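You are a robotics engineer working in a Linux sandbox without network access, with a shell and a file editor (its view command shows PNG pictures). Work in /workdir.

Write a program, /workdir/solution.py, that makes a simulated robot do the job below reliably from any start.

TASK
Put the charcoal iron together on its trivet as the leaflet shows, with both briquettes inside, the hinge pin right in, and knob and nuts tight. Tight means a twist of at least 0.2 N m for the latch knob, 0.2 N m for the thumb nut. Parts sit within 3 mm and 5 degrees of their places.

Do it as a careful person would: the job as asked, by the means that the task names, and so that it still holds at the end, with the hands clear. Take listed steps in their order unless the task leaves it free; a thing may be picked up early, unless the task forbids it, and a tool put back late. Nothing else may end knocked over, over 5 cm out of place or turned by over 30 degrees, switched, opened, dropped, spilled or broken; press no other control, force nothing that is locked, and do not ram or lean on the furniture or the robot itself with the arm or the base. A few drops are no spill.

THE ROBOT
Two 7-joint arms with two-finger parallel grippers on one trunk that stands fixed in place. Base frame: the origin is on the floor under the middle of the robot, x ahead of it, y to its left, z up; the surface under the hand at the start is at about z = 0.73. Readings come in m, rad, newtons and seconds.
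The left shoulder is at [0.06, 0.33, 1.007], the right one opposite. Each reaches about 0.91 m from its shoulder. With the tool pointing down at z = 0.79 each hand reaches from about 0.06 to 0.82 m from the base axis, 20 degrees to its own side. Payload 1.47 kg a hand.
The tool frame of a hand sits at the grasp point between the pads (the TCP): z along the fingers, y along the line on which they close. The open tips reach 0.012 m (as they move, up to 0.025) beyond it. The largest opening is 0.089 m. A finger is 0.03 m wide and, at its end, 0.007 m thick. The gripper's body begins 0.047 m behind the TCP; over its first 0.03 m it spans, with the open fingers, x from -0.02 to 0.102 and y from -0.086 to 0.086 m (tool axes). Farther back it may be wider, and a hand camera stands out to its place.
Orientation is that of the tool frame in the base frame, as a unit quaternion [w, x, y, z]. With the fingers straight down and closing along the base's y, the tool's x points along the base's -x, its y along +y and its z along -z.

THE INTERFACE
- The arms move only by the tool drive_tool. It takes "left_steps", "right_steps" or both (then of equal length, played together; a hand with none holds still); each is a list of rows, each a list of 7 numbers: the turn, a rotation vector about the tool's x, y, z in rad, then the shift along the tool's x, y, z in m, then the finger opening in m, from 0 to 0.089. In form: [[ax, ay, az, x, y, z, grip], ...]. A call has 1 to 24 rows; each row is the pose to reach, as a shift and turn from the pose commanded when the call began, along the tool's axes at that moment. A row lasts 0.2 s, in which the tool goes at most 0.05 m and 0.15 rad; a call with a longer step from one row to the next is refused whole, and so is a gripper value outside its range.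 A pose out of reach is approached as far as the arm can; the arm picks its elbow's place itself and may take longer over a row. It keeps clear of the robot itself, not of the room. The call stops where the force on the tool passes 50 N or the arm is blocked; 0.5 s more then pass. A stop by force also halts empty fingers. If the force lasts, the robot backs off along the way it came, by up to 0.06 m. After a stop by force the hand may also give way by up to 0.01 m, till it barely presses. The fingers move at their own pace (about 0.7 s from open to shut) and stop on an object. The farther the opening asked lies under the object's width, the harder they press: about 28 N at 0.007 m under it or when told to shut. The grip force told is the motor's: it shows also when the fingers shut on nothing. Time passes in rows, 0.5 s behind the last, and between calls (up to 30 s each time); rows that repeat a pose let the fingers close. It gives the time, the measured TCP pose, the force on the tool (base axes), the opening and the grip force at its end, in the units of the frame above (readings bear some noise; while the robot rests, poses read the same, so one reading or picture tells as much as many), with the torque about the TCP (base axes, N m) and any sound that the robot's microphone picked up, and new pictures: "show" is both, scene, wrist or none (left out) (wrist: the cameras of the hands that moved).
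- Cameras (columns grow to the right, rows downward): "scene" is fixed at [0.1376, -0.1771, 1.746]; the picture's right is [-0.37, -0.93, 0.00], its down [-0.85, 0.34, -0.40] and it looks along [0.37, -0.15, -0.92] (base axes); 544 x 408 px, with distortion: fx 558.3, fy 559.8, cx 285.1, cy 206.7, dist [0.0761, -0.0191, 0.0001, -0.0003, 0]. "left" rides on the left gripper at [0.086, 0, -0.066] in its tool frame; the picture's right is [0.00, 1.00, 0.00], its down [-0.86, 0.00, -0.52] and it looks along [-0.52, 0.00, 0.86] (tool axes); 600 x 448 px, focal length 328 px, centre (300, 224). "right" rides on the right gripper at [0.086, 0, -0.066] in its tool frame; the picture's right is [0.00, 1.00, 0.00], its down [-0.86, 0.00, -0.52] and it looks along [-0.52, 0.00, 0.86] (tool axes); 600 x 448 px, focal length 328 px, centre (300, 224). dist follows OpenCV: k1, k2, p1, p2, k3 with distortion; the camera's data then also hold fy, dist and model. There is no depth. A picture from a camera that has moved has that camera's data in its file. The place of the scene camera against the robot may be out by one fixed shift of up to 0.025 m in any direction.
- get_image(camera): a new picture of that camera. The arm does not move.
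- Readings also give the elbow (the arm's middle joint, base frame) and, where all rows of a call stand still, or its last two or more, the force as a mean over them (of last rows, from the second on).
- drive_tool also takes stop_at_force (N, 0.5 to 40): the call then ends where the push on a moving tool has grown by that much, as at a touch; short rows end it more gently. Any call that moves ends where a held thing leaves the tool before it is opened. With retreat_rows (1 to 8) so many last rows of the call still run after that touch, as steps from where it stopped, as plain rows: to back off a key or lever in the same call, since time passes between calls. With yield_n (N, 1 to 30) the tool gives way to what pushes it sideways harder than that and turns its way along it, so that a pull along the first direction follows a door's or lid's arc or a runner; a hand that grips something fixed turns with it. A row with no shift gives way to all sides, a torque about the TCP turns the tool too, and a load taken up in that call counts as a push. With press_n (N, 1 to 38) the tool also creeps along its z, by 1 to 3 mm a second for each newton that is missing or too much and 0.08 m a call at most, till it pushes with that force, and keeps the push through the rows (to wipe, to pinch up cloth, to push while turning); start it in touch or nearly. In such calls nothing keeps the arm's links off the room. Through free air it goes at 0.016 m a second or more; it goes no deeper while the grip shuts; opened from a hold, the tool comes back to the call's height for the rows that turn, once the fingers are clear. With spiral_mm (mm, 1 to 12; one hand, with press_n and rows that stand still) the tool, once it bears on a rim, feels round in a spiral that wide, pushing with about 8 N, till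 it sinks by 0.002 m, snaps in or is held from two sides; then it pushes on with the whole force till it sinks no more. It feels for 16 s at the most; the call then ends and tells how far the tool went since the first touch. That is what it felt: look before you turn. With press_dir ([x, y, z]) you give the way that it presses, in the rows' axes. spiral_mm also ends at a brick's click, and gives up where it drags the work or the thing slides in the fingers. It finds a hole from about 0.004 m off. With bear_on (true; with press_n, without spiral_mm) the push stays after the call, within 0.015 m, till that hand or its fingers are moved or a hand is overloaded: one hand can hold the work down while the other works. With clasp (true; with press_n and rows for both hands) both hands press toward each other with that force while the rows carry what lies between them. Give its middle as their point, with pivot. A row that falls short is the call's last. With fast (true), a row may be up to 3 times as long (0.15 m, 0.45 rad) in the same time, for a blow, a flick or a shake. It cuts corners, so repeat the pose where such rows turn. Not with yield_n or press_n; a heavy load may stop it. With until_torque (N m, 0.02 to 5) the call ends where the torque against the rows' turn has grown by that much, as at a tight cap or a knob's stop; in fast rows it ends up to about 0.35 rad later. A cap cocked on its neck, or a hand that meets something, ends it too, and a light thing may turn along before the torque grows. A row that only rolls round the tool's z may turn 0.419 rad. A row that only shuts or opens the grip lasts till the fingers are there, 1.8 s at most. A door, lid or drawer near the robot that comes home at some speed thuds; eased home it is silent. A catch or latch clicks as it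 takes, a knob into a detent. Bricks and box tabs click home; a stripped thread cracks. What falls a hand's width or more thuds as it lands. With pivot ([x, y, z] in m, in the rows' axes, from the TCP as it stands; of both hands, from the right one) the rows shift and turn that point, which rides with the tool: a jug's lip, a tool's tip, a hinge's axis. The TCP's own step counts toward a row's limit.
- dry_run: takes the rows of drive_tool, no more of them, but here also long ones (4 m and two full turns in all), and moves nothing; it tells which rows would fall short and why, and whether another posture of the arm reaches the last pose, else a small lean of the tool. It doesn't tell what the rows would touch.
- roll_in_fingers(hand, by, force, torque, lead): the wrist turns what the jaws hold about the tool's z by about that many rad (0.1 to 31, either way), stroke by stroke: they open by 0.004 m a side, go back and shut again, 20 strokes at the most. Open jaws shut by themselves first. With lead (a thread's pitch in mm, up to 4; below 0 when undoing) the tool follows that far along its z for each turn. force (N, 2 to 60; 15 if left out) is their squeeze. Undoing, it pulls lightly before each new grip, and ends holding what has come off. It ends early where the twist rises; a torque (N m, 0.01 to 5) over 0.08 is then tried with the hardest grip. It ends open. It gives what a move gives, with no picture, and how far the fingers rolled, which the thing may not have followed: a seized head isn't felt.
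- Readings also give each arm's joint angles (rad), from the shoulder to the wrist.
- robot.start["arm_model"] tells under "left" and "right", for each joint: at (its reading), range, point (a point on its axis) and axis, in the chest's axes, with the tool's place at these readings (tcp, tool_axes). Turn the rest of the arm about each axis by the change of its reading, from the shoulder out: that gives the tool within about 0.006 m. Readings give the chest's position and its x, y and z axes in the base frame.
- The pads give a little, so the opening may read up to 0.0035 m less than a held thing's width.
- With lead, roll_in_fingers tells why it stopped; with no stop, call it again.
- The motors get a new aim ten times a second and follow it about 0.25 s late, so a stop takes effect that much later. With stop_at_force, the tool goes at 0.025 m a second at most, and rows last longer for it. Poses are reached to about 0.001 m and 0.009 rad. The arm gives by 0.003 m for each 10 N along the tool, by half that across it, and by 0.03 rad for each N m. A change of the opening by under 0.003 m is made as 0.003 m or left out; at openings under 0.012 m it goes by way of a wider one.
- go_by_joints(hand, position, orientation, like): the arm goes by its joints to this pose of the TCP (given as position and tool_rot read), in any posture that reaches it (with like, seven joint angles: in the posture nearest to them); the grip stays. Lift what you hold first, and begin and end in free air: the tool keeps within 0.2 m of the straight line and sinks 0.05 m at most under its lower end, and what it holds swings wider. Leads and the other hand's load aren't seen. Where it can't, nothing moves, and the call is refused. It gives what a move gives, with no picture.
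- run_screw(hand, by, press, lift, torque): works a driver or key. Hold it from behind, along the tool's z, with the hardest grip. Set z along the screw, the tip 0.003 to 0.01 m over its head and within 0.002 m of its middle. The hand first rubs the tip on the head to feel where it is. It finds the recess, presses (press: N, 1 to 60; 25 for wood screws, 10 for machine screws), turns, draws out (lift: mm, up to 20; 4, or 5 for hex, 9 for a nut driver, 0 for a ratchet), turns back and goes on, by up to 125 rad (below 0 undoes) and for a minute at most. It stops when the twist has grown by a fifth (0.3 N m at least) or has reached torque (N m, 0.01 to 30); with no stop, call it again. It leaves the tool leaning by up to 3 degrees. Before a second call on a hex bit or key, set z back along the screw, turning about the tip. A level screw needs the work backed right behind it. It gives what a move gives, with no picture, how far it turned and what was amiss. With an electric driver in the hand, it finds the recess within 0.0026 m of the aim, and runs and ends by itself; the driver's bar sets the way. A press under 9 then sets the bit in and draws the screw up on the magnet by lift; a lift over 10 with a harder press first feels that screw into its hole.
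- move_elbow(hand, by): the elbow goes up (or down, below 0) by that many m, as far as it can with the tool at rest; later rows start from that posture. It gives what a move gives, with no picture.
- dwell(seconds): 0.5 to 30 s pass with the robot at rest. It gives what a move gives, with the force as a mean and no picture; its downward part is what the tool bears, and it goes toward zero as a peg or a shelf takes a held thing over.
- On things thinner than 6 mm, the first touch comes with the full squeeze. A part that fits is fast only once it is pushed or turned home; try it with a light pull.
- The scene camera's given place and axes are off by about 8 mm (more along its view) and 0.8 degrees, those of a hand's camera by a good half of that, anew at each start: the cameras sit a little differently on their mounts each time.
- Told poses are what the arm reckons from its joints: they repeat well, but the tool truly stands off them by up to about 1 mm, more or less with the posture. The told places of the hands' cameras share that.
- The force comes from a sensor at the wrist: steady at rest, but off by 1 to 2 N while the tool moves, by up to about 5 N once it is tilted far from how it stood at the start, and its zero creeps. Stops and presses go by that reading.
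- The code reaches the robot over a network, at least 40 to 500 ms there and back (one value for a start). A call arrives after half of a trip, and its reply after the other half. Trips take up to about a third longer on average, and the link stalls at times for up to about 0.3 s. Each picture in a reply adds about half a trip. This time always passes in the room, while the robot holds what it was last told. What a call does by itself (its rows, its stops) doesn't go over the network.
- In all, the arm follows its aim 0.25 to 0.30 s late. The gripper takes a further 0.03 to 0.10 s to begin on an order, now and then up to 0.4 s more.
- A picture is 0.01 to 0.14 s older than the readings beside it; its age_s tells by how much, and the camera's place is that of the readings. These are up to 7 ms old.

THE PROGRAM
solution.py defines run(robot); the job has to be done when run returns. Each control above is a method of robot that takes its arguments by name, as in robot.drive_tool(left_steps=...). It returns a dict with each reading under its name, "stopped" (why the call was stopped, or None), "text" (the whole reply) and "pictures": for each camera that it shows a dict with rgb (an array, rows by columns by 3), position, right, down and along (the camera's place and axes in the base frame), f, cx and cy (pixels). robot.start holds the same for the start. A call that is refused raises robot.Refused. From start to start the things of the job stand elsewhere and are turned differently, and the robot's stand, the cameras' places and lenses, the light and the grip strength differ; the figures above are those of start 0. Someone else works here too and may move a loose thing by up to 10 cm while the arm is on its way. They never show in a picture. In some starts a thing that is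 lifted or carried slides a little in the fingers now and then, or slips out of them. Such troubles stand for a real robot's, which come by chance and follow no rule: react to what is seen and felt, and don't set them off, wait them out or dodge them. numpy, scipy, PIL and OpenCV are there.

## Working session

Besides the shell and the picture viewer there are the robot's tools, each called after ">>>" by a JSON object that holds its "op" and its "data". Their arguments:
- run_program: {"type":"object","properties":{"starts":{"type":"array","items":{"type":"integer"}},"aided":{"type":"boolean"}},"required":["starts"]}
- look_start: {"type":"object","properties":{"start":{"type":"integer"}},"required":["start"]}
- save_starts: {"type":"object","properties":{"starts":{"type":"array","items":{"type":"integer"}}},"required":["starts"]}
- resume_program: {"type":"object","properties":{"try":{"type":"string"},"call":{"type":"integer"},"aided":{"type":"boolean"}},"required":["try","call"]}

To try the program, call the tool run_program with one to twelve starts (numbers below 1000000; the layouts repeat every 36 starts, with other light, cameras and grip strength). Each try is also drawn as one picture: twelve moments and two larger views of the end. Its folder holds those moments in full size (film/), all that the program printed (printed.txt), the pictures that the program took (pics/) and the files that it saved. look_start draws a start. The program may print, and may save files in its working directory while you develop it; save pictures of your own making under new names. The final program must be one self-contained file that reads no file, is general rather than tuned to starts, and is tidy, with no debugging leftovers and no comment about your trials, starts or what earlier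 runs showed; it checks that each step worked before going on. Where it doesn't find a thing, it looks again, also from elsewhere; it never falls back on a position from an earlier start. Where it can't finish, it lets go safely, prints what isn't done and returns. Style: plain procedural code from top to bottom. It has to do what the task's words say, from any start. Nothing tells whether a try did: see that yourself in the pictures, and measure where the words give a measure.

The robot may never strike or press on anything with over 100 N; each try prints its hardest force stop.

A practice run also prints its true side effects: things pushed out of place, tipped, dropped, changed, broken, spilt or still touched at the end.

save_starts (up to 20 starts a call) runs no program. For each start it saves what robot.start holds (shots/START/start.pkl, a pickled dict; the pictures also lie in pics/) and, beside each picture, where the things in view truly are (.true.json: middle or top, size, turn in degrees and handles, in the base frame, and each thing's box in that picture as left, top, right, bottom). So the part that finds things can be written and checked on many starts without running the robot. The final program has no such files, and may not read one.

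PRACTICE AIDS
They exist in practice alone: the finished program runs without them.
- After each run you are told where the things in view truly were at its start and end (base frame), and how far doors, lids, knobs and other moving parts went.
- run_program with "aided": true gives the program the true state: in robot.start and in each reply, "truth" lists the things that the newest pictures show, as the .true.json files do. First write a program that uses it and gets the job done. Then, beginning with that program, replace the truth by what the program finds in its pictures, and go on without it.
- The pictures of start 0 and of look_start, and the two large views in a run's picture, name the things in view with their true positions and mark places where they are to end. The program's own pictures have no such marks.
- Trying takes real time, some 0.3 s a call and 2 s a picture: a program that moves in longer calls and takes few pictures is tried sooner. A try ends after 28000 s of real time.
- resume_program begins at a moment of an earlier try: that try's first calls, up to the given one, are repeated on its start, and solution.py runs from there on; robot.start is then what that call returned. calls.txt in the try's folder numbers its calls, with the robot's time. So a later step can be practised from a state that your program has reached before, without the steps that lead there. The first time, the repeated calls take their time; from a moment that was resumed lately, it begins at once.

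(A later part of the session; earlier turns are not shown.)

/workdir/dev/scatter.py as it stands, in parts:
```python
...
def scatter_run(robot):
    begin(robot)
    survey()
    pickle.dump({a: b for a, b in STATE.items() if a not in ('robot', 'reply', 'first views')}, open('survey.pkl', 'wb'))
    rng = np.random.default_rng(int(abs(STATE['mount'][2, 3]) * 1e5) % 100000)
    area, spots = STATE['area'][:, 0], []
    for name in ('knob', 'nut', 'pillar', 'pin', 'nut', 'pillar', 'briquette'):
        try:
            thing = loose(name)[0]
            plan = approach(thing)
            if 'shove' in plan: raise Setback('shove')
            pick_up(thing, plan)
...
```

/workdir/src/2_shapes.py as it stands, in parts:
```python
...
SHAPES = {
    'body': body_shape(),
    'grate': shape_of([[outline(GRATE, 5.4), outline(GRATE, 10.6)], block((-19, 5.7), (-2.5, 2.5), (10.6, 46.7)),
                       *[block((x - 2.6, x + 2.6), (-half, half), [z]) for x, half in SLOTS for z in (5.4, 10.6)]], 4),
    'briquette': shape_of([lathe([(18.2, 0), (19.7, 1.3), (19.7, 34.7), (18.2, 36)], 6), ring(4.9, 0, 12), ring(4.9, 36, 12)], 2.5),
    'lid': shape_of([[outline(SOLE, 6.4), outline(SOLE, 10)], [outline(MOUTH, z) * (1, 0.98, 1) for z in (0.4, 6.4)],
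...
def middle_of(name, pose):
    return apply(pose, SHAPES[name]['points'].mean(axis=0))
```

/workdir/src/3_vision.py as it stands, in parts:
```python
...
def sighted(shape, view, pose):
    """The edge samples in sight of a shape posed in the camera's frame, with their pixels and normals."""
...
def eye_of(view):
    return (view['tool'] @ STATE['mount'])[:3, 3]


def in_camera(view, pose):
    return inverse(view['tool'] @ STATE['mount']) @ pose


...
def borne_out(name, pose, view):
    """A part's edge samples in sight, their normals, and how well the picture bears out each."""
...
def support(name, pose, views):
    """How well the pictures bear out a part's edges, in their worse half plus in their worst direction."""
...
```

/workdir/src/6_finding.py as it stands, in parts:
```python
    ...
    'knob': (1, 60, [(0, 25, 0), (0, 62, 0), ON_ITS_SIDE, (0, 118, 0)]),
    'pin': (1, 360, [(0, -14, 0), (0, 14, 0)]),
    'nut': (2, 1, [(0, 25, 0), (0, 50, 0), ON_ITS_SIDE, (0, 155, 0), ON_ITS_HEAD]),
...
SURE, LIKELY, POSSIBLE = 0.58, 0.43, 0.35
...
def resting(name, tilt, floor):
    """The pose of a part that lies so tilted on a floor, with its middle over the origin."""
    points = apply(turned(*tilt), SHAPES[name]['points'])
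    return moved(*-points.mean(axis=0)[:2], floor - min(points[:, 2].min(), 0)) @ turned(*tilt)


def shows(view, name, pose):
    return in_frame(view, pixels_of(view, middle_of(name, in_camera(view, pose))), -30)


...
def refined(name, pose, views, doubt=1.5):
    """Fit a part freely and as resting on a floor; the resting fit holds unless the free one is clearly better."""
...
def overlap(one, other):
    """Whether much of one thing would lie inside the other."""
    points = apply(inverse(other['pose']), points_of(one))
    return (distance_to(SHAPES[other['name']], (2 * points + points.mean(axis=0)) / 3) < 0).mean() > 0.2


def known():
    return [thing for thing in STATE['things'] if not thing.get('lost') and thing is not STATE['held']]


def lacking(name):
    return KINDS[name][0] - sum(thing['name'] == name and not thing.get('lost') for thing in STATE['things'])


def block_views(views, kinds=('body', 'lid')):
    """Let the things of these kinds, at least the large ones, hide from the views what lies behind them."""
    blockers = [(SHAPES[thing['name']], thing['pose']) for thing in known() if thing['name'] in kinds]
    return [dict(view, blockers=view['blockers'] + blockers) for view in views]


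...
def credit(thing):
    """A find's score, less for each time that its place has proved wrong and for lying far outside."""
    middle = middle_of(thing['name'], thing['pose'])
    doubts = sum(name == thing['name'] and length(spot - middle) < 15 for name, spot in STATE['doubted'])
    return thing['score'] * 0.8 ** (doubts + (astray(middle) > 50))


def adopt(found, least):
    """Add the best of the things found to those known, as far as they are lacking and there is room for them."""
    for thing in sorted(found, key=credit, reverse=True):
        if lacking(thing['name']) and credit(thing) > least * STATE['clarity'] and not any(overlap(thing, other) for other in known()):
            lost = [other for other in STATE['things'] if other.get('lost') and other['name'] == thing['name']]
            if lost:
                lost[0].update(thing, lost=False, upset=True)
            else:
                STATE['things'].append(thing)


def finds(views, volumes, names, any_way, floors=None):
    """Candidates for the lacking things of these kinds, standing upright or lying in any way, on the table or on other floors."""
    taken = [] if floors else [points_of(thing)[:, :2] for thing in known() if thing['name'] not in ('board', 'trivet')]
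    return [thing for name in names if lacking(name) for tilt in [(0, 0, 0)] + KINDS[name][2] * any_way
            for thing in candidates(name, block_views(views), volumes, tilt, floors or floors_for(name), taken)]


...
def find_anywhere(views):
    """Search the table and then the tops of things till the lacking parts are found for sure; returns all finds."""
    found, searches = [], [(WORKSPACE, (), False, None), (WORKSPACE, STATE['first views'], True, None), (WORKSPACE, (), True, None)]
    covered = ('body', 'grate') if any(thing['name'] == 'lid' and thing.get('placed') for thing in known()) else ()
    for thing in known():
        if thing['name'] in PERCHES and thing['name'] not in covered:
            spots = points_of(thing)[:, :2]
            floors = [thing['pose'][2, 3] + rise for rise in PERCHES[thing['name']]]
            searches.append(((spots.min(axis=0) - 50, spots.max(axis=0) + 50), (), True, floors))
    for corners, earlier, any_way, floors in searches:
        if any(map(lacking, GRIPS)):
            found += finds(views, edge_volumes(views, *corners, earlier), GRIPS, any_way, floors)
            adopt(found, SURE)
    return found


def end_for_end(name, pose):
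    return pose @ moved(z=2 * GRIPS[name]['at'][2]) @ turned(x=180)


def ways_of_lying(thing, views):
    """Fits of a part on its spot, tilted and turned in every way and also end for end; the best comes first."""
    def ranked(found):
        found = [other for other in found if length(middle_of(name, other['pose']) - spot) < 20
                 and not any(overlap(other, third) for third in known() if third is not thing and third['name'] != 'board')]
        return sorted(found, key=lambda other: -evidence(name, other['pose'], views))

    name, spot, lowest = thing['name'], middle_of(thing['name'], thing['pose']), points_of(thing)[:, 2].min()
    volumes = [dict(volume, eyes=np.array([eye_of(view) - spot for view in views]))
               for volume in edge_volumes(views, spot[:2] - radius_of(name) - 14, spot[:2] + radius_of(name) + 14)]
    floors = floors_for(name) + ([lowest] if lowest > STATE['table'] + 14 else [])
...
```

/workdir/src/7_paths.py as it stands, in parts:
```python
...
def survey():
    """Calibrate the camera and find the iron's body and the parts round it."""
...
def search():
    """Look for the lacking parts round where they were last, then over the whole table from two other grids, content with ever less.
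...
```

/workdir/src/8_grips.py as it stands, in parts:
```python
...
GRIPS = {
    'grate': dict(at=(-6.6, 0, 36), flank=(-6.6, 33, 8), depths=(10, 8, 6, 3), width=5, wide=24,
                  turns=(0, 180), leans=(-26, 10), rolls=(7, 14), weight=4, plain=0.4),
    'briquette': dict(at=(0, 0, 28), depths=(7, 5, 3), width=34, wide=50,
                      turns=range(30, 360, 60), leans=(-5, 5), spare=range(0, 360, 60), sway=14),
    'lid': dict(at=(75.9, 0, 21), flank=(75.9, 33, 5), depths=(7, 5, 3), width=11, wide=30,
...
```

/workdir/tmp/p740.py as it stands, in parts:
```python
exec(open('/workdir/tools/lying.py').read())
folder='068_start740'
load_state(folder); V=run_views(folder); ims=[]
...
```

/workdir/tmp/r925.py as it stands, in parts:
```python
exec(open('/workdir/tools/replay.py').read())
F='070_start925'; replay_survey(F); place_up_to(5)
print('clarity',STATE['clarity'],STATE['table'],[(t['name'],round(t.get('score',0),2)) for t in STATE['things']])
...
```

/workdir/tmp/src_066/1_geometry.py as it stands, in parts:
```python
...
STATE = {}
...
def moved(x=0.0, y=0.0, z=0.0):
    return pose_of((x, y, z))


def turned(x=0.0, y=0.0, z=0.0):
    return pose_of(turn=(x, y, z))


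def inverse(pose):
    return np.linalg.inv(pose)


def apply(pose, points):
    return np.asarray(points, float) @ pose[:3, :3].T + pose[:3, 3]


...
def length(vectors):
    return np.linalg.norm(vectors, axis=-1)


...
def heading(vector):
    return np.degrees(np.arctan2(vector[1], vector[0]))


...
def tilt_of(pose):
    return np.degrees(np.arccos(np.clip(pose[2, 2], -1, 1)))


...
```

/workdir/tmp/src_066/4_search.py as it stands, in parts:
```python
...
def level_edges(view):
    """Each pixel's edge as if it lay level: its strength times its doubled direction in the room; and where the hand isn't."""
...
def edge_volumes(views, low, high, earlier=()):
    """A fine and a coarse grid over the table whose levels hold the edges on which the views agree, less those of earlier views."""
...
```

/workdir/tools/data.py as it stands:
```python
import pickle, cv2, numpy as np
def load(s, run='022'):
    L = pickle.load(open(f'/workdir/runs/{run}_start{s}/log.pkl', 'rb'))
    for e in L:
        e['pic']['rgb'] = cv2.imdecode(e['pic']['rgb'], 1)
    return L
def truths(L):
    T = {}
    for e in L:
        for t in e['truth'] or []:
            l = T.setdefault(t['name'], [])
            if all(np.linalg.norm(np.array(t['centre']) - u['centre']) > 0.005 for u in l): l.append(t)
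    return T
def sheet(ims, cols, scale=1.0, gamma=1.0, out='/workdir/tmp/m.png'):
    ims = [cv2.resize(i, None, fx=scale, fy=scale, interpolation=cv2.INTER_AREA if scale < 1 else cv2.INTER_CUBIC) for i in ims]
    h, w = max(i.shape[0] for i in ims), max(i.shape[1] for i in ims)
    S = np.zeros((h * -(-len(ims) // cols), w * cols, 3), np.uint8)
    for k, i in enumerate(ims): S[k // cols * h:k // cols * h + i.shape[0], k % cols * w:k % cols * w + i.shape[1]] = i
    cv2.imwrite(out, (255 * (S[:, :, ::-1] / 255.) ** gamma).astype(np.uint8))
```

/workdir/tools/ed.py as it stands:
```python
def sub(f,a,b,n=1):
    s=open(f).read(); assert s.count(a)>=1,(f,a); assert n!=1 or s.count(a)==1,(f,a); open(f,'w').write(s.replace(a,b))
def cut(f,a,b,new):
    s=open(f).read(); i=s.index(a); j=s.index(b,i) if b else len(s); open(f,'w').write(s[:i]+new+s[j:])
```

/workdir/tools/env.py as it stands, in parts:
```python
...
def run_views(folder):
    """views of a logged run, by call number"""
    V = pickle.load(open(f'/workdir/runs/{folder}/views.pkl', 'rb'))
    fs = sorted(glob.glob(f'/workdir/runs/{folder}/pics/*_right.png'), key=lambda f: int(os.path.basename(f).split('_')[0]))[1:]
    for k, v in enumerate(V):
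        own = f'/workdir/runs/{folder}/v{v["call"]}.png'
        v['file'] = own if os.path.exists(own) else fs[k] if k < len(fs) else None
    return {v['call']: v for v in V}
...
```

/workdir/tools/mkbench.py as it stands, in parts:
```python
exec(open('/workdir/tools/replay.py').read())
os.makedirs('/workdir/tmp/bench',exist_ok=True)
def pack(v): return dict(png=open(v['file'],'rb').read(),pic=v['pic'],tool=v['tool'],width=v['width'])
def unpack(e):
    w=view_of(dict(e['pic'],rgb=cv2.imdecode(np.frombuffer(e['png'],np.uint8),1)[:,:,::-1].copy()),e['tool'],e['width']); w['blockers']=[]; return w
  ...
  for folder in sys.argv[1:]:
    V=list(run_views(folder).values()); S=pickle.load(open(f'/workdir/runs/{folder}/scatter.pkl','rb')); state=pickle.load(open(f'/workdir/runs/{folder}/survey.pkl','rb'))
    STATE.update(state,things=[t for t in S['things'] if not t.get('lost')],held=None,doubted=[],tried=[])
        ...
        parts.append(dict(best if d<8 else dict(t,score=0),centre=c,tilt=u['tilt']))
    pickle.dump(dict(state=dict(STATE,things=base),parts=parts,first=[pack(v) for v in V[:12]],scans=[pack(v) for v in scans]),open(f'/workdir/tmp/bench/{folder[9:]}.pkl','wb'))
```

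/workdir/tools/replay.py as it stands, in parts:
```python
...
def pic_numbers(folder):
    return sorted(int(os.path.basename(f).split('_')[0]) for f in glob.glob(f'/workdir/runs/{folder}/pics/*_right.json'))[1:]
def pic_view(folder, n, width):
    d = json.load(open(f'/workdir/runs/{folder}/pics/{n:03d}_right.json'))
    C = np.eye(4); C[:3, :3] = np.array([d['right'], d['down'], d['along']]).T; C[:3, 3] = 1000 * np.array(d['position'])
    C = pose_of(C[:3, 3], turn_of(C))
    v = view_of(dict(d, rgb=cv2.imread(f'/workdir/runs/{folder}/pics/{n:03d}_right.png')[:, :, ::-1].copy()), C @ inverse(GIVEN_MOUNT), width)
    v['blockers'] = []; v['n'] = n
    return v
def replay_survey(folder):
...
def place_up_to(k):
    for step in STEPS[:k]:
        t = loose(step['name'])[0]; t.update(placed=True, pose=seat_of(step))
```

```bash
cd /workdir && cat > tools/label.py <<'E'
__name__='x'
exec(open('/workdir/tools/mkbench.py').read())
for folder in sys.argv[1:]:
    V=list(run_views(folder).values()); S=pickle.load(open(f'/workdir/runs/{folder}/scatter.pkl','rb')); state=pickle.load(open(f'/workdir/runs/{folder}/survey.pkl','rb'))
    STATE.update(state,things=[t for t in S['things'] if not t.get('lost')],held=None,doubted=[],tried=[])
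    scans=V[S['n0']:]; W=[unpack(pack(v)) for v in scans]
    base=[t for t in STATE['things'] if t['name'] not in GRIPS or refined(t['name'],t['pose'],block_views(W))[1]>0.55*t['score']]
    STATE['things']=list(base)
    lo,hi=np.array(STATE['area'][:,0].min(axis=0))-60,np.array(STATE['area'][:,0].max(axis=0))+60
    ims=[]
    for w in W:
        plane=np.array([[0,-1,hi[0]],[-1,0,hi[1]],[0,0,STATE['table']+10],[0,0,1.]]); H=w['lens']@inverse(w['tool']@STATE['mount'])[:3]@plane
        a=np.dstack([w['rgb'],255*level_edges(w)[...,2]]).astype(np.float32)
        o=cv2.warpPerspective(a,H,(int(hi[1]-lo[1]),int(hi[0]-lo[0])),flags=cv2.INTER_LINEAR|cv2.WARP_INVERSE_MAP); o[o[...,3]<250]=np.nan; ims.append(o[...,:3])
    im=np.nan_to_num(np.nanmedian(ims,axis=0)).astype(np.uint8).copy()
    found=finds(W,edge_volumes(W,lo,hi),GRIPS,True); more=[]
    for name in filter(lacking,GRIPS):
        spots=[]
        for t in sorted((t for t in found if t['name']==name),key=credit,reverse=True):
            m=middle_of(name,t['pose'])
            if len(spots)<lacking(name)+1 and all(length(m-s)>20 for s in spots) and not any(overlap(t,o) for o in known()):
                spots.append(m); more+=ways_of_lying(t,block_views([w for w in W if shows(w,name,t['pose'])][:10]))[:1]
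    adopt(found+more,0.3); parts=[t for t in STATE['things'] if all(t is not b for b in base)]
    for t in parts:
        t.update(centre=apply(t['pose'],MID[t['name']]),tilt=round(tilt_of(t['pose']))); c=t['centre']; p=(int(hi[1]-c[1]),int(hi[0]-c[0]))
        cv2.circle(im,p,24,(0,255,0),1); cv2.putText(im,'%s %d %.2f'%(t['name'][:3],t['tilt'],t['score']/STATE['clarity']),(p[0]-30,p[1]-27),0,0.4,(255,255,0),1)
    cv2.imwrite(f'/workdir/tmp/lab{folder[9:]}.png',im[:,:,::-1])
    print(folder,'lacking',[n for n in GRIPS if lacking(n)],'lo/hi',lo,hi)
    pickle.dump(dict(state=dict(STATE,things=base),parts=parts,first=[pack(v) for v in V[:12]],scans=[pack(v) for v in scans]),open(f'/workdir/tmp/bench/{folder[9:]}.pkl','wb'))
E
export OMP_NUM_THREADS=1 OPENBLAS_NUM_THREADS=1; (timeout 570 python3 -W ignore tools/label.py 071_start1009 071_start1013 > tmp/o1 2>&1 & timeout 570 python3 -W ignore tools/label.py 071_start1019 071_start1026 > tmp/o2 2>&1; wait); cat tmp/o1 tmp/o2; python3 - <<'E'
import sys; sys.path.insert(0,'/workdir/tools')
from data import *
sheet([cv2.imread(f'/workdir/tmp/lab{s}.png')[:,:,::-1] for s in (1009,1013,1019,1026)],2)
E
```

```text
071_start1009 lacking ['pin', 'pillar'] lo/hi [ 287.99 -657.45] [797.28 117.78]
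071_start1013 lacking ['pillar'] lo/hi [ 392.83 -614.88] [857.55 132.04]
071_start1019 lacking [] lo/hi [ 358.02 -628.14] [877.54  92.9 ]
071_start1026 lacking ['briquette', 'pillar'] lo/hi [ 150.62 -750.  ] [657.  -48.3]
```

View /workdir/tmp/m.png

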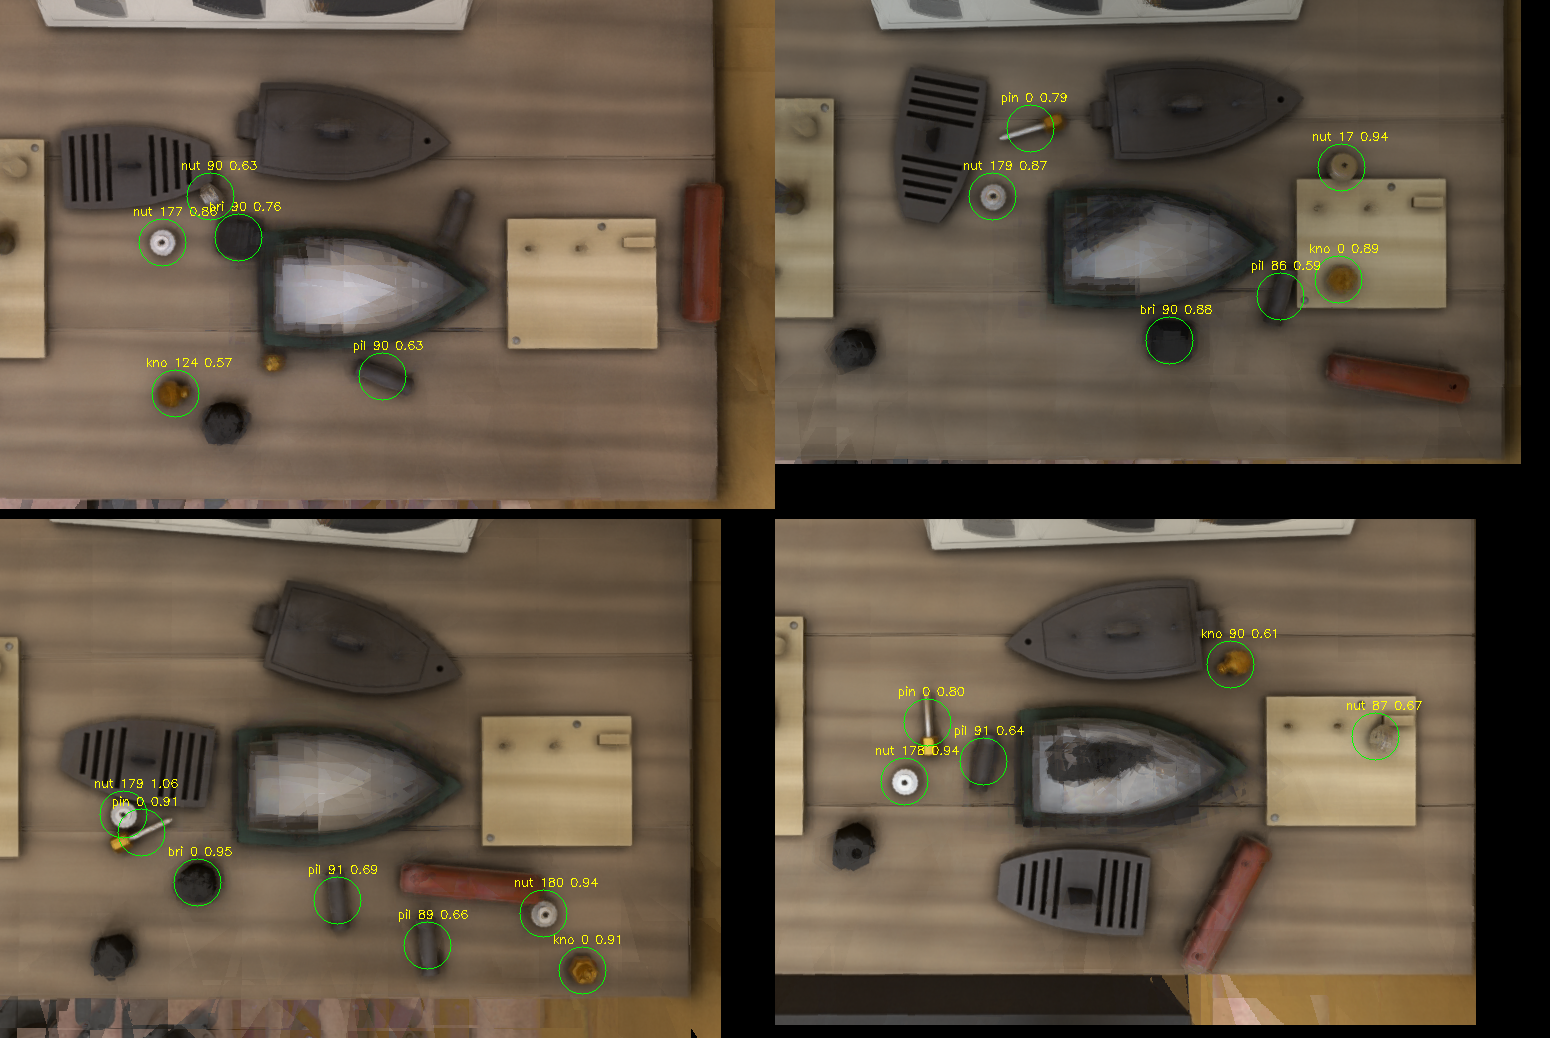

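```bash
cd /workdir
cat > tmp/addbench.py <<'E'
__name__='x'
exec(open('/workdir/tools/mkbench.py').read())
B=pickle.load(open('tmp/bench/1009.pkl','rb')); STATE.update(B['state']); W=[unpack(e) for e in B['scans']]
B['parts']=B['parts'][:5]
for n,c,tilt,z in (('pillar',(579,-339,738),(0,90,0),0),('pin',(435,-155,760),(0,-90,0),0)):
    best=max((refined(n,moved(*c[:2])@turned(z=a)@resting(n,tilt,STATE['table']),block_views(W),3) for a in range(0,180 if n=='pillar' else 60,15)),key=lambda r:r[1])
    print(n,best[1]/STATE['clarity'],apply(best[0],MID[n]),tilt_of(best[0]),heading(best[0][:3,2]))
    B['parts'].append(dict(name=n,pose=best[0],score=best[1],centre=apply(best[0],MID[n]),tilt=90))
pickle.dump(B,open('tmp/bench/1009.pkl','wb'))
def packpic(F,n,w):
    v=pic_view(F,n,w); return dict(png=open(f'runs/{F}/pics/{n:03d}_right.png','rb').read(),pic=json.load(open(f'runs/{F}/pics/{n:03d}_right.json')),tool=v['tool'],width=w)
F='070_start925'; replay_survey(F); place_up_to(5); ns=pic_numbers(F); later=[n for n in ns if n>=314][:24]
st={k:v for k,v in STATE.items() if k!='first views'}
pickle.dump(dict(state=st,parts=[dict(name='knob',pose=moved(465,-111,735),centre=np.array([465,-111,743.]),tilt=90,score=0.4)],first=[packpic(F,n,(89,60,30)[k%3]) for k,n in enumerate(ns[:12])],scans=[packpic(F,n,(89,60,30)[k%3]) for k,n in enumerate(later)]),open('tmp/bench/925.pkl','wb'))
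F='068_start740'; V=run_views(F); st=pickle.load(open(f'runs/{F}/state7.pkl','rb'))['state']; p=[t for t in st['things'] if t['name']=='pillar' and not t.get('placed')][0]
st['things']=[t for t in st['things'] if t is not p]; st.update(doubted=[],tried=[],held=None)
sc=[v for c,v in V.items() if 600<c<=685 and 'search' in v['stack']][-24:]
pickle.dump(dict(state=st,parts=[dict(p,centre=np.array([511,-431,738.]),tilt=90)],first=[pack(v) for v in list(V.values())[:12]],scans=[pack(v) for v in sc]),open('tmp/bench/740.pkl','wb'))
E
cat > tools/bench.py <<'E'
"""python3 tools/bench.py half(0/1) tag [filter]: run find_anywhere on each lying part of the benchmark; caches all finds"""
__name__='x'
exec(open('/workdir/tools/mkbench.py').read())
jobs=[]
for f in sorted(glob.glob('/workdir/tmp/bench/*.pkl')):
    B=pickle.load(open(f,'rb'))
    jobs+=[(f,i) for i,p in enumerate(B['parts']) if (10<p['tilt']<170 or p['name']=='pin') and (len(sys.argv)<4 or any(k in f+p['name'] for k in sys.argv[3].split(',')))]
out=[]
for f,i in jobs[int(sys.argv[1])::2]:
    B=pickle.load(open(f,'rb')); p=B['parts'][i]; STATE.update(B['state']); W=[unpack(e) for e in B['scans']]; STATE['first views']=[unpack(e) for e in B['first']]
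    for g,views in enumerate((W[:12],W[6:24])):
        me=dict(name=p['name'],pose=p['pose'],lost=True)
        STATE['things']=list(B['state']['things'])+[q for q in B['parts'] if q is not p]+[me]
        for n in GRIPS:
            STATE['things']+=[dict(name=n,pose=moved(3000,3000,0),score=1) for _ in range(lacking(n)-(n==p['name']))]
        t0=time.process_time(); found=find_anywhere(views); dt=time.process_time()-t0; sure=not me['lost']; me['lost']=True
        found=[t for t in found if not any(overlap(t,o) for o in known())]
        for t in found:
            t['d']=length(apply(t['pose'],MID[t['name']])-p['centre']); t['credit']=credit(t)/STATE['clarity']
            t['before']=support(t['name'],t['pose'],block_views(STATE['first views']))/STATE['clarity'] if t['credit']>0.15 else 0
        good=max([t for t in found if t['d']<14],key=lambda t:t['credit'],default=None); bad=max([t for t in found if t['d']>=14],key=lambda t:t['credit'],default=None)
        print(os.path.basename(f)[:-4],p['name'][:4],'t%d g%d'%(p['tilt'],g),'good',good and '%.2f/%.2f d%.0f'%(good['credit'],good['before'],good['d']),'bad',bad and '%.2f/%.2f'%(bad['credit'],bad['before']),'%.0fs'%dt,'WRONG'*int(bool(bad and (not good or bad['credit']>good['credit']))),flush=True)
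        out.append(dict(f=f,i=i,g=g,found=found,part=p))
    pickle.dump(out,open('/workdir/tmp/bench_%s%s.pkl'%(sys.argv[2],sys.argv[1]),'wb'))
E
export OMP_NUM_THREADS=1 OPENBLAS_NUM_THREADS=1; python3 tmp/addbench.py && (python3 tools/bench.py 0 old > tmp/o1 2>&1 & python3 tools/bench.py 1 old > tmp/o2 2>&1; wait); cat tmp/o1 tmp/o2 | sort > tmp/bench_old.txt; cat tmp/bench_old.txt | tr '\n' ';'
```

```text
pillar 0.5409364234097885 [ 578.5  -335.95  737.74] 89.15450440090544 -20.712521360333586
pin 0.772294243602884 [ 434.75 -154.13  760.45] 89.67974561507002 -178.9972954627087
Still running in the background as job /tmp/bash_jobs.1000/5a6bfecaceb9 (pid 9469).
```

```bash
cd /workdir && cat tmp/bench_old.txt | tr '\n' ';'; cat /tmp/bash_jobs.1000/5a6bfecaceb9/stderr | tail -n 5
```

```text
1009 briq t90 g0 good 0.75/0.03 d0 bad 0.19/0.19 16s ;1009 briq t90 g1 good 0.77/0.03 d0 bad 0.21/0.22 17s ;1009 knob t124 g0 good 0.45/0.02 d0 bad 0.24/0.20 36s ;1009 knob t124 g1 good 0.65/0.02 d0 bad 0.29/0.26 19s ;1009 nut t90 g0 good 0.50/0.02 d4 bad 0.51/0.14 35s WRONG;1009 nut t90 g1 good 0.54/0.01 d4 bad 0.33/0.37 43s ;1009 pill t90 g0 good 0.51/0.02 d0 bad 0.28/0.22 29s ;1009 pill t90 g0 good 0.67/0.01 d0 bad 0.19/0.41 12s ;1009 pill t90 g1 good 0.48/0.02 d0 bad 0.30/0.15 36s ;1009 pill t90 g1 good 0.65/0.01 d1 bad 0.23/0.35 15s ;1009 pin t90 g0 good None bad 0.17/0.12 33s WRONG;1009 pin t90 g1 good None bad 0.16/0.19 37s WRONG;1013 briq t90 g0 good 0.86/0.01 d0 bad 0.21/0.20 16s ;1013 briq t90 g1 good 0.81/0.01 d0 bad 0.20/0.22 17s ;1013 nut t17 g0 good 0.91/0.03 d1 bad 0.28/0.15 1s ;1013 nut t17 g1 good 0.86/0.03 d1 bad 0.25/0.42 2s ;1013 pill t86 g0 good 0.62/0.04 d0 bad 0.20/0.00 11s ;1013 pill t86 g1 good 0.58/0.04 d0 bad 0.17/0.17 16s ;1013 pin t0 g0 good 0.78/0.05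 d0 bad 0.11/0.00 3s ;1013 pin t0 g1 good 0.74/0.05 d0 bad 0.10/0.00 3s ;1019 pill t89 g0 good 0.67/0.01 d0 bad 0.21/0.00 13s ;1019 pill t89 g1 good 0.64/0.01 d0 bad 0.26/0.00 15s ;1019 pill t91 g0 good 0.68/0.01 d0 bad 0.21/0.00 13s ;1019 pill t91 g1 good 0.59/0.01 d2 bad 0.26/0.00 14s ;1019 pin t0 g0 good 0.91/0.04 d0 bad 0.10/0.00 4s ;1019 pin t0 g1 good 0.89/0.04 d0 bad 0.10/0.00 4s ;1026 knob t90 g0 good 0.59/0.01 d0 bad 0.28/0.27 15s ;1026 knob t90 g1 good 0.63/0.01 d0 bad 0.35/0.32 48s ;1026 nut t87 g0 good 0.41/0.06 d6 bad 0.48/0.14 37s WRONG;1026 nut t87 g1 good 0.43/0.05 d4 bad 0.43/0.25 45s WRONG;1026 pill t91 g0 good 0.63/0.01 d0 bad 0.17/0.31 12s ;1026 pill t91 g1 good 0.64/0.01 d0 bad 0.19/0.07 17s ;1026 pin t0 g0 good 0.80/0.01 d0 bad 0.11/0.00 4s ;1026 pin t0 g1 good 0.77/0.01 d0 bad 0.09/0.00 4s ;1033 briq t25 g0 good 0.87/0.02 d2 bad 0.21/0.13 1s ;1033 briq t25 g1 good 0.81/0.02 d2 bad 0.18/0.11 2s ;1033 pill t90 g0 good 0.42/0.02 d1 bad 0.25/0.12 27s ;1033 pill t90 g0 good 0.51/0.02 d1 bad 0.25/0.12 27s ;1033 pill t90 g1 good 0.49/0.02 d1 bad 0.25/0.19 32s ;1033 pill t90 g1 good 0.54/0.02 d1 bad 0.25/0.19 32s ;1033 pin t97 g0 good 0.78/0.04 d1 bad 0.09/0.00 4s ;1033 pin t97 g1 good 0.77/0.05 d1 bad 0.09/0.00 4s ;1040 knob t90 g0 good 0.31/0.02 d6 bad 0.25/0.21 33s ;1040 knob t90 g1 good 0.34/0.02 d6 bad 0.32/0.34 43s ;1040 pill t90 g0 good 0.56/0.02 d1 bad 0.33/0.04 27s ;1040 pill t90 g0 good 0.70/0.04 d1 bad 0.24/0.08 12s ;1040 pill t90 g1 good 0.62/0.02 d1 bad 0.17/0.06 14s ;1040 pill t90 g1 good 0.68/0.03 d1 bad 0.17/0.06 15s ;1040 pin t89 g0 good 0.85/0.03 d2 bad 0.19/0.03 26s ;1040 pin t89 g1 good 0.86/0.03 d2 bad 0.25/0.02 28s ;740 pill t90 g0 good 0.64/0.44 d1 bad 0.27/0.00 19s ;740 pill t90 g1 good None bad 0.28/0.00 29s WRONG;925 knob t90 g0 good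 0.28/0.06 d4 bad 0.25/0.18 28s ;925 knob t90 g1 good 0.26/0.05 d5 bad 0.27/0.33 36s WRONG;
```

```bash
cd /workdir && cp -r src tmp/src_070 && python3 - <<'E'
import sys; sys.path.insert(0,'tools')
from ed import *
f='src/6_finding.py'
sub(f,"'pin': (1, 360, [(0, -14, 0), (0, 14, 0)]),","'pin': (1, 360, [(0, -14, 0), (0, 14, 0), (0, -90, 0)]),")
sub(f,'''            adopt(found, SURE)
    return found
''','''            adopt(found, SURE)
    found += [thing for name in filter(lacking, GRIPS) for thing in second_looks(name, found, block_views(views))]
    adopt(found, SURE)
    return found


def second_looks(name, found, views):
    """Thorough fits of a part where it was last missed and at the spots of its best finds."""
    suspects = [dict(name=name, pose=moved(*spot - middle_of(name, np.eye(4)))) for kind, spot in STATE['doubted'] if kind == name][-3:]
    limit, spots, fits = len(suspects) + 3, [], []
    suspects += [thing for thing in sorted(found, key=credit, reverse=True) if thing['name'] == name and has_room(thing)]
    for thing in suspects:
        spot, showing = middle_of(name, thing['pose']), [view for view in views if shows(view, name, thing['pose'])]
        if len(spots) < limit and showing and all(length(spot - other) > 20 for other in spots):
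            spots.append(spot)
            fits += ways_of_lying(thing, sorted(showing, key=lambda view: length(eye_of(view) - spot))[:8])[:1]
    return fits
''')
sub(f,'''def adopt(found, least):''','''def has_room(thing):
    return not any(overlap(thing, other) for other in known())


def adopt(found, least):''')
sub(f,"and not any(overlap(thing, other) for other in known()):\n            lost","and has_room(thing):\n            lost")
E
export OMP_NUM_THREADS=1 OPENBLAS_NUM_THREADS=1; K=knob,nut,1009.pklp,1033.pklpill,740; (timeout 575 python3 tools/bench.py 0 new $K > tmp/o1 2>&1 & timeout 575 python3 tools/bench.py 1 new $K > tmp/o2 2>&1; wait); cat tmp/o1 tmp/o2 | sort > tmp/bench_new.txt; cat tmp/bench_new.txt | tr '\n' ';'
```

```text
1009 knob t124 g0 good 0.52/0.02 d0 bad 0.24/0.20 56s ;1009 knob t124 g1 good 0.65/0.02 d0 bad 0.29/0.26 20s ;1009 nut t90 g0 good 0.50/0.02 d4 bad 0.51/0.14 52s WRONG;1009 nut t90 g1 good 0.61/0.01 d2 bad 0.40/0.18 66s ;1009 pill t90 g0 good 0.52/0.02 d0 bad 0.31/0.21 36s ;1009 pill t90 g0 good 0.67/0.01 d0 bad 0.19/0.41 14s ;1009 pill t90 g1 good 0.48/0.02 d0 bad 0.36/0.27 46s ;1009 pill t90 g1 good 0.65/0.01 d1 bad 0.23/0.35 16s ;1009 pin t90 g0 good 0.82/0.01 d0 bad 0.10/0.00 19s ;1009 pin t90 g1 good 0.77/0.01 d0 bad 0.16/0.19 21s ;1013 nut t17 g0 good 0.91/0.03 d1 bad 0.28/0.15 1s ;1013 nut t17 g1 good 0.86/0.03 d1 bad 0.25/0.42 2s ;1026 knob t90 g0 good 0.59/0.01 d0 bad 0.28/0.27 16s ;1026 knob t90 g1 good 0.63/0.01 d0 bad 0.35/0.32 52s ;1026 nut t87 g0 good 0.67/0.08 d0 bad 0.48/0.14 50s ;1026 nut t87 g1 good 0.71/0.08 d0 bad 0.43/0.25 62s ;1033 pill t90 g0 good 0.42/0.02 d1 bad 0.25/0.12 38s ;1033 pill t90 g0 good 0.51/0.02 d1 bad 0.25/0.12 39s ;1033 pill t90 g1 good 0.49/0.02 d1 bad 0.28/0.18 44s ;1033 pill t90 g1 good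 0.55/0.02 d1 bad 0.28/0.18 43s ;1040 knob t90 g0 good 0.59/0.02 d2 bad 0.28/0.22 55s ;1040 knob t90 g1 good 0.61/0.02 d2 bad 0.33/0.30 65s ;740 pill t90 g0 good 0.64/0.44 d1 bad 0.27/0.00 19s ;740 pill t90 g1 good None bad 0.28/0.00 36s WRONG;
```

```bash
cd /workdir && cat > tmp/r925b.py <<'E'
exec(open('/workdir/tools/replay.py').read())
F='070_start925'; replay_survey(F); place_up_to(5)
W=[pic_view(F,n,w) for n,w in((293,40),(296,89),(301,30),(303,89),(305,60),(308,30))]
true=moved(465,-111,743)@turned(z=180)@turned(y=90)@moved(z=-15.5)
p,s=refined('knob',true,W); print(s,[round(support('knob',p,[w]),2) for w in W])
ims=[]
for w in W[:2]:
    f,px,n=sighted(SHAPES['knob'],w,in_camera(w,p)); b=borne_out('knob',p,w)[2]; c=px.mean(axis=0).astype(int)
    im=cv2.resize(w['rgb'][c[1]-28:c[1]+28,c[0]-28:c[0]+28],None,fx=7,fy=7,interpolation=cv2.INTER_CUBIC); ims.append(im.copy())
    for q,v in zip(px,b): cv2.circle(im,tuple(np.rint((q-c+28+0.5)*7-0.5).astype(int)),2,(0,255,0) if v>0.3 else (255,0,0),-1)
    ims.append(im)
sheet(ims,4)
E
python3 tmp/r925b.py
```

```text
0.4314224946239261 [np.float64(0.19), np.float64(0.37), np.float64(0.36), np.float64(0.29), np.float64(0.42), np.float64(0.35)]
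```

View /workdir/tmp/m.png

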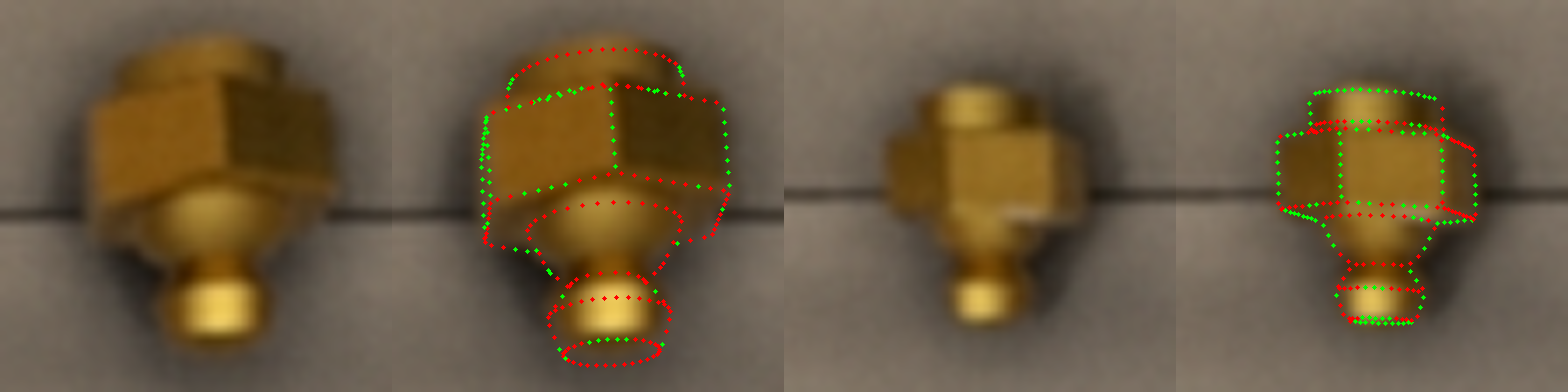

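```bash
cd /workdir; ls; ls src; wc -l src/*; md5sum solution.py tmp/final_070.py
```

```text
dev
pics
runs
shots
solution.py
src
start0
tmp
tools
1_geometry.py
2_shapes.py
3_vision.py
4_search.py
5_motion.py
6_finding.py
7_paths.py
8_grips.py
9_job.py
  135 src/1_geometry.py
   83 src/2_shapes.py
  206 src/3_vision.py
   82 src/4_search.py
  150 src/5_motion.py
  249 src/6_finding.py
  261 src/7_paths.py
  338 src/8_grips.py
  265 src/9_job.py
 1769 total
753a44a9069d0daa718c4b21293a478c  solution.py
753a44a9069d0daa718c4b21293a478c  tmp/final_070.py
```

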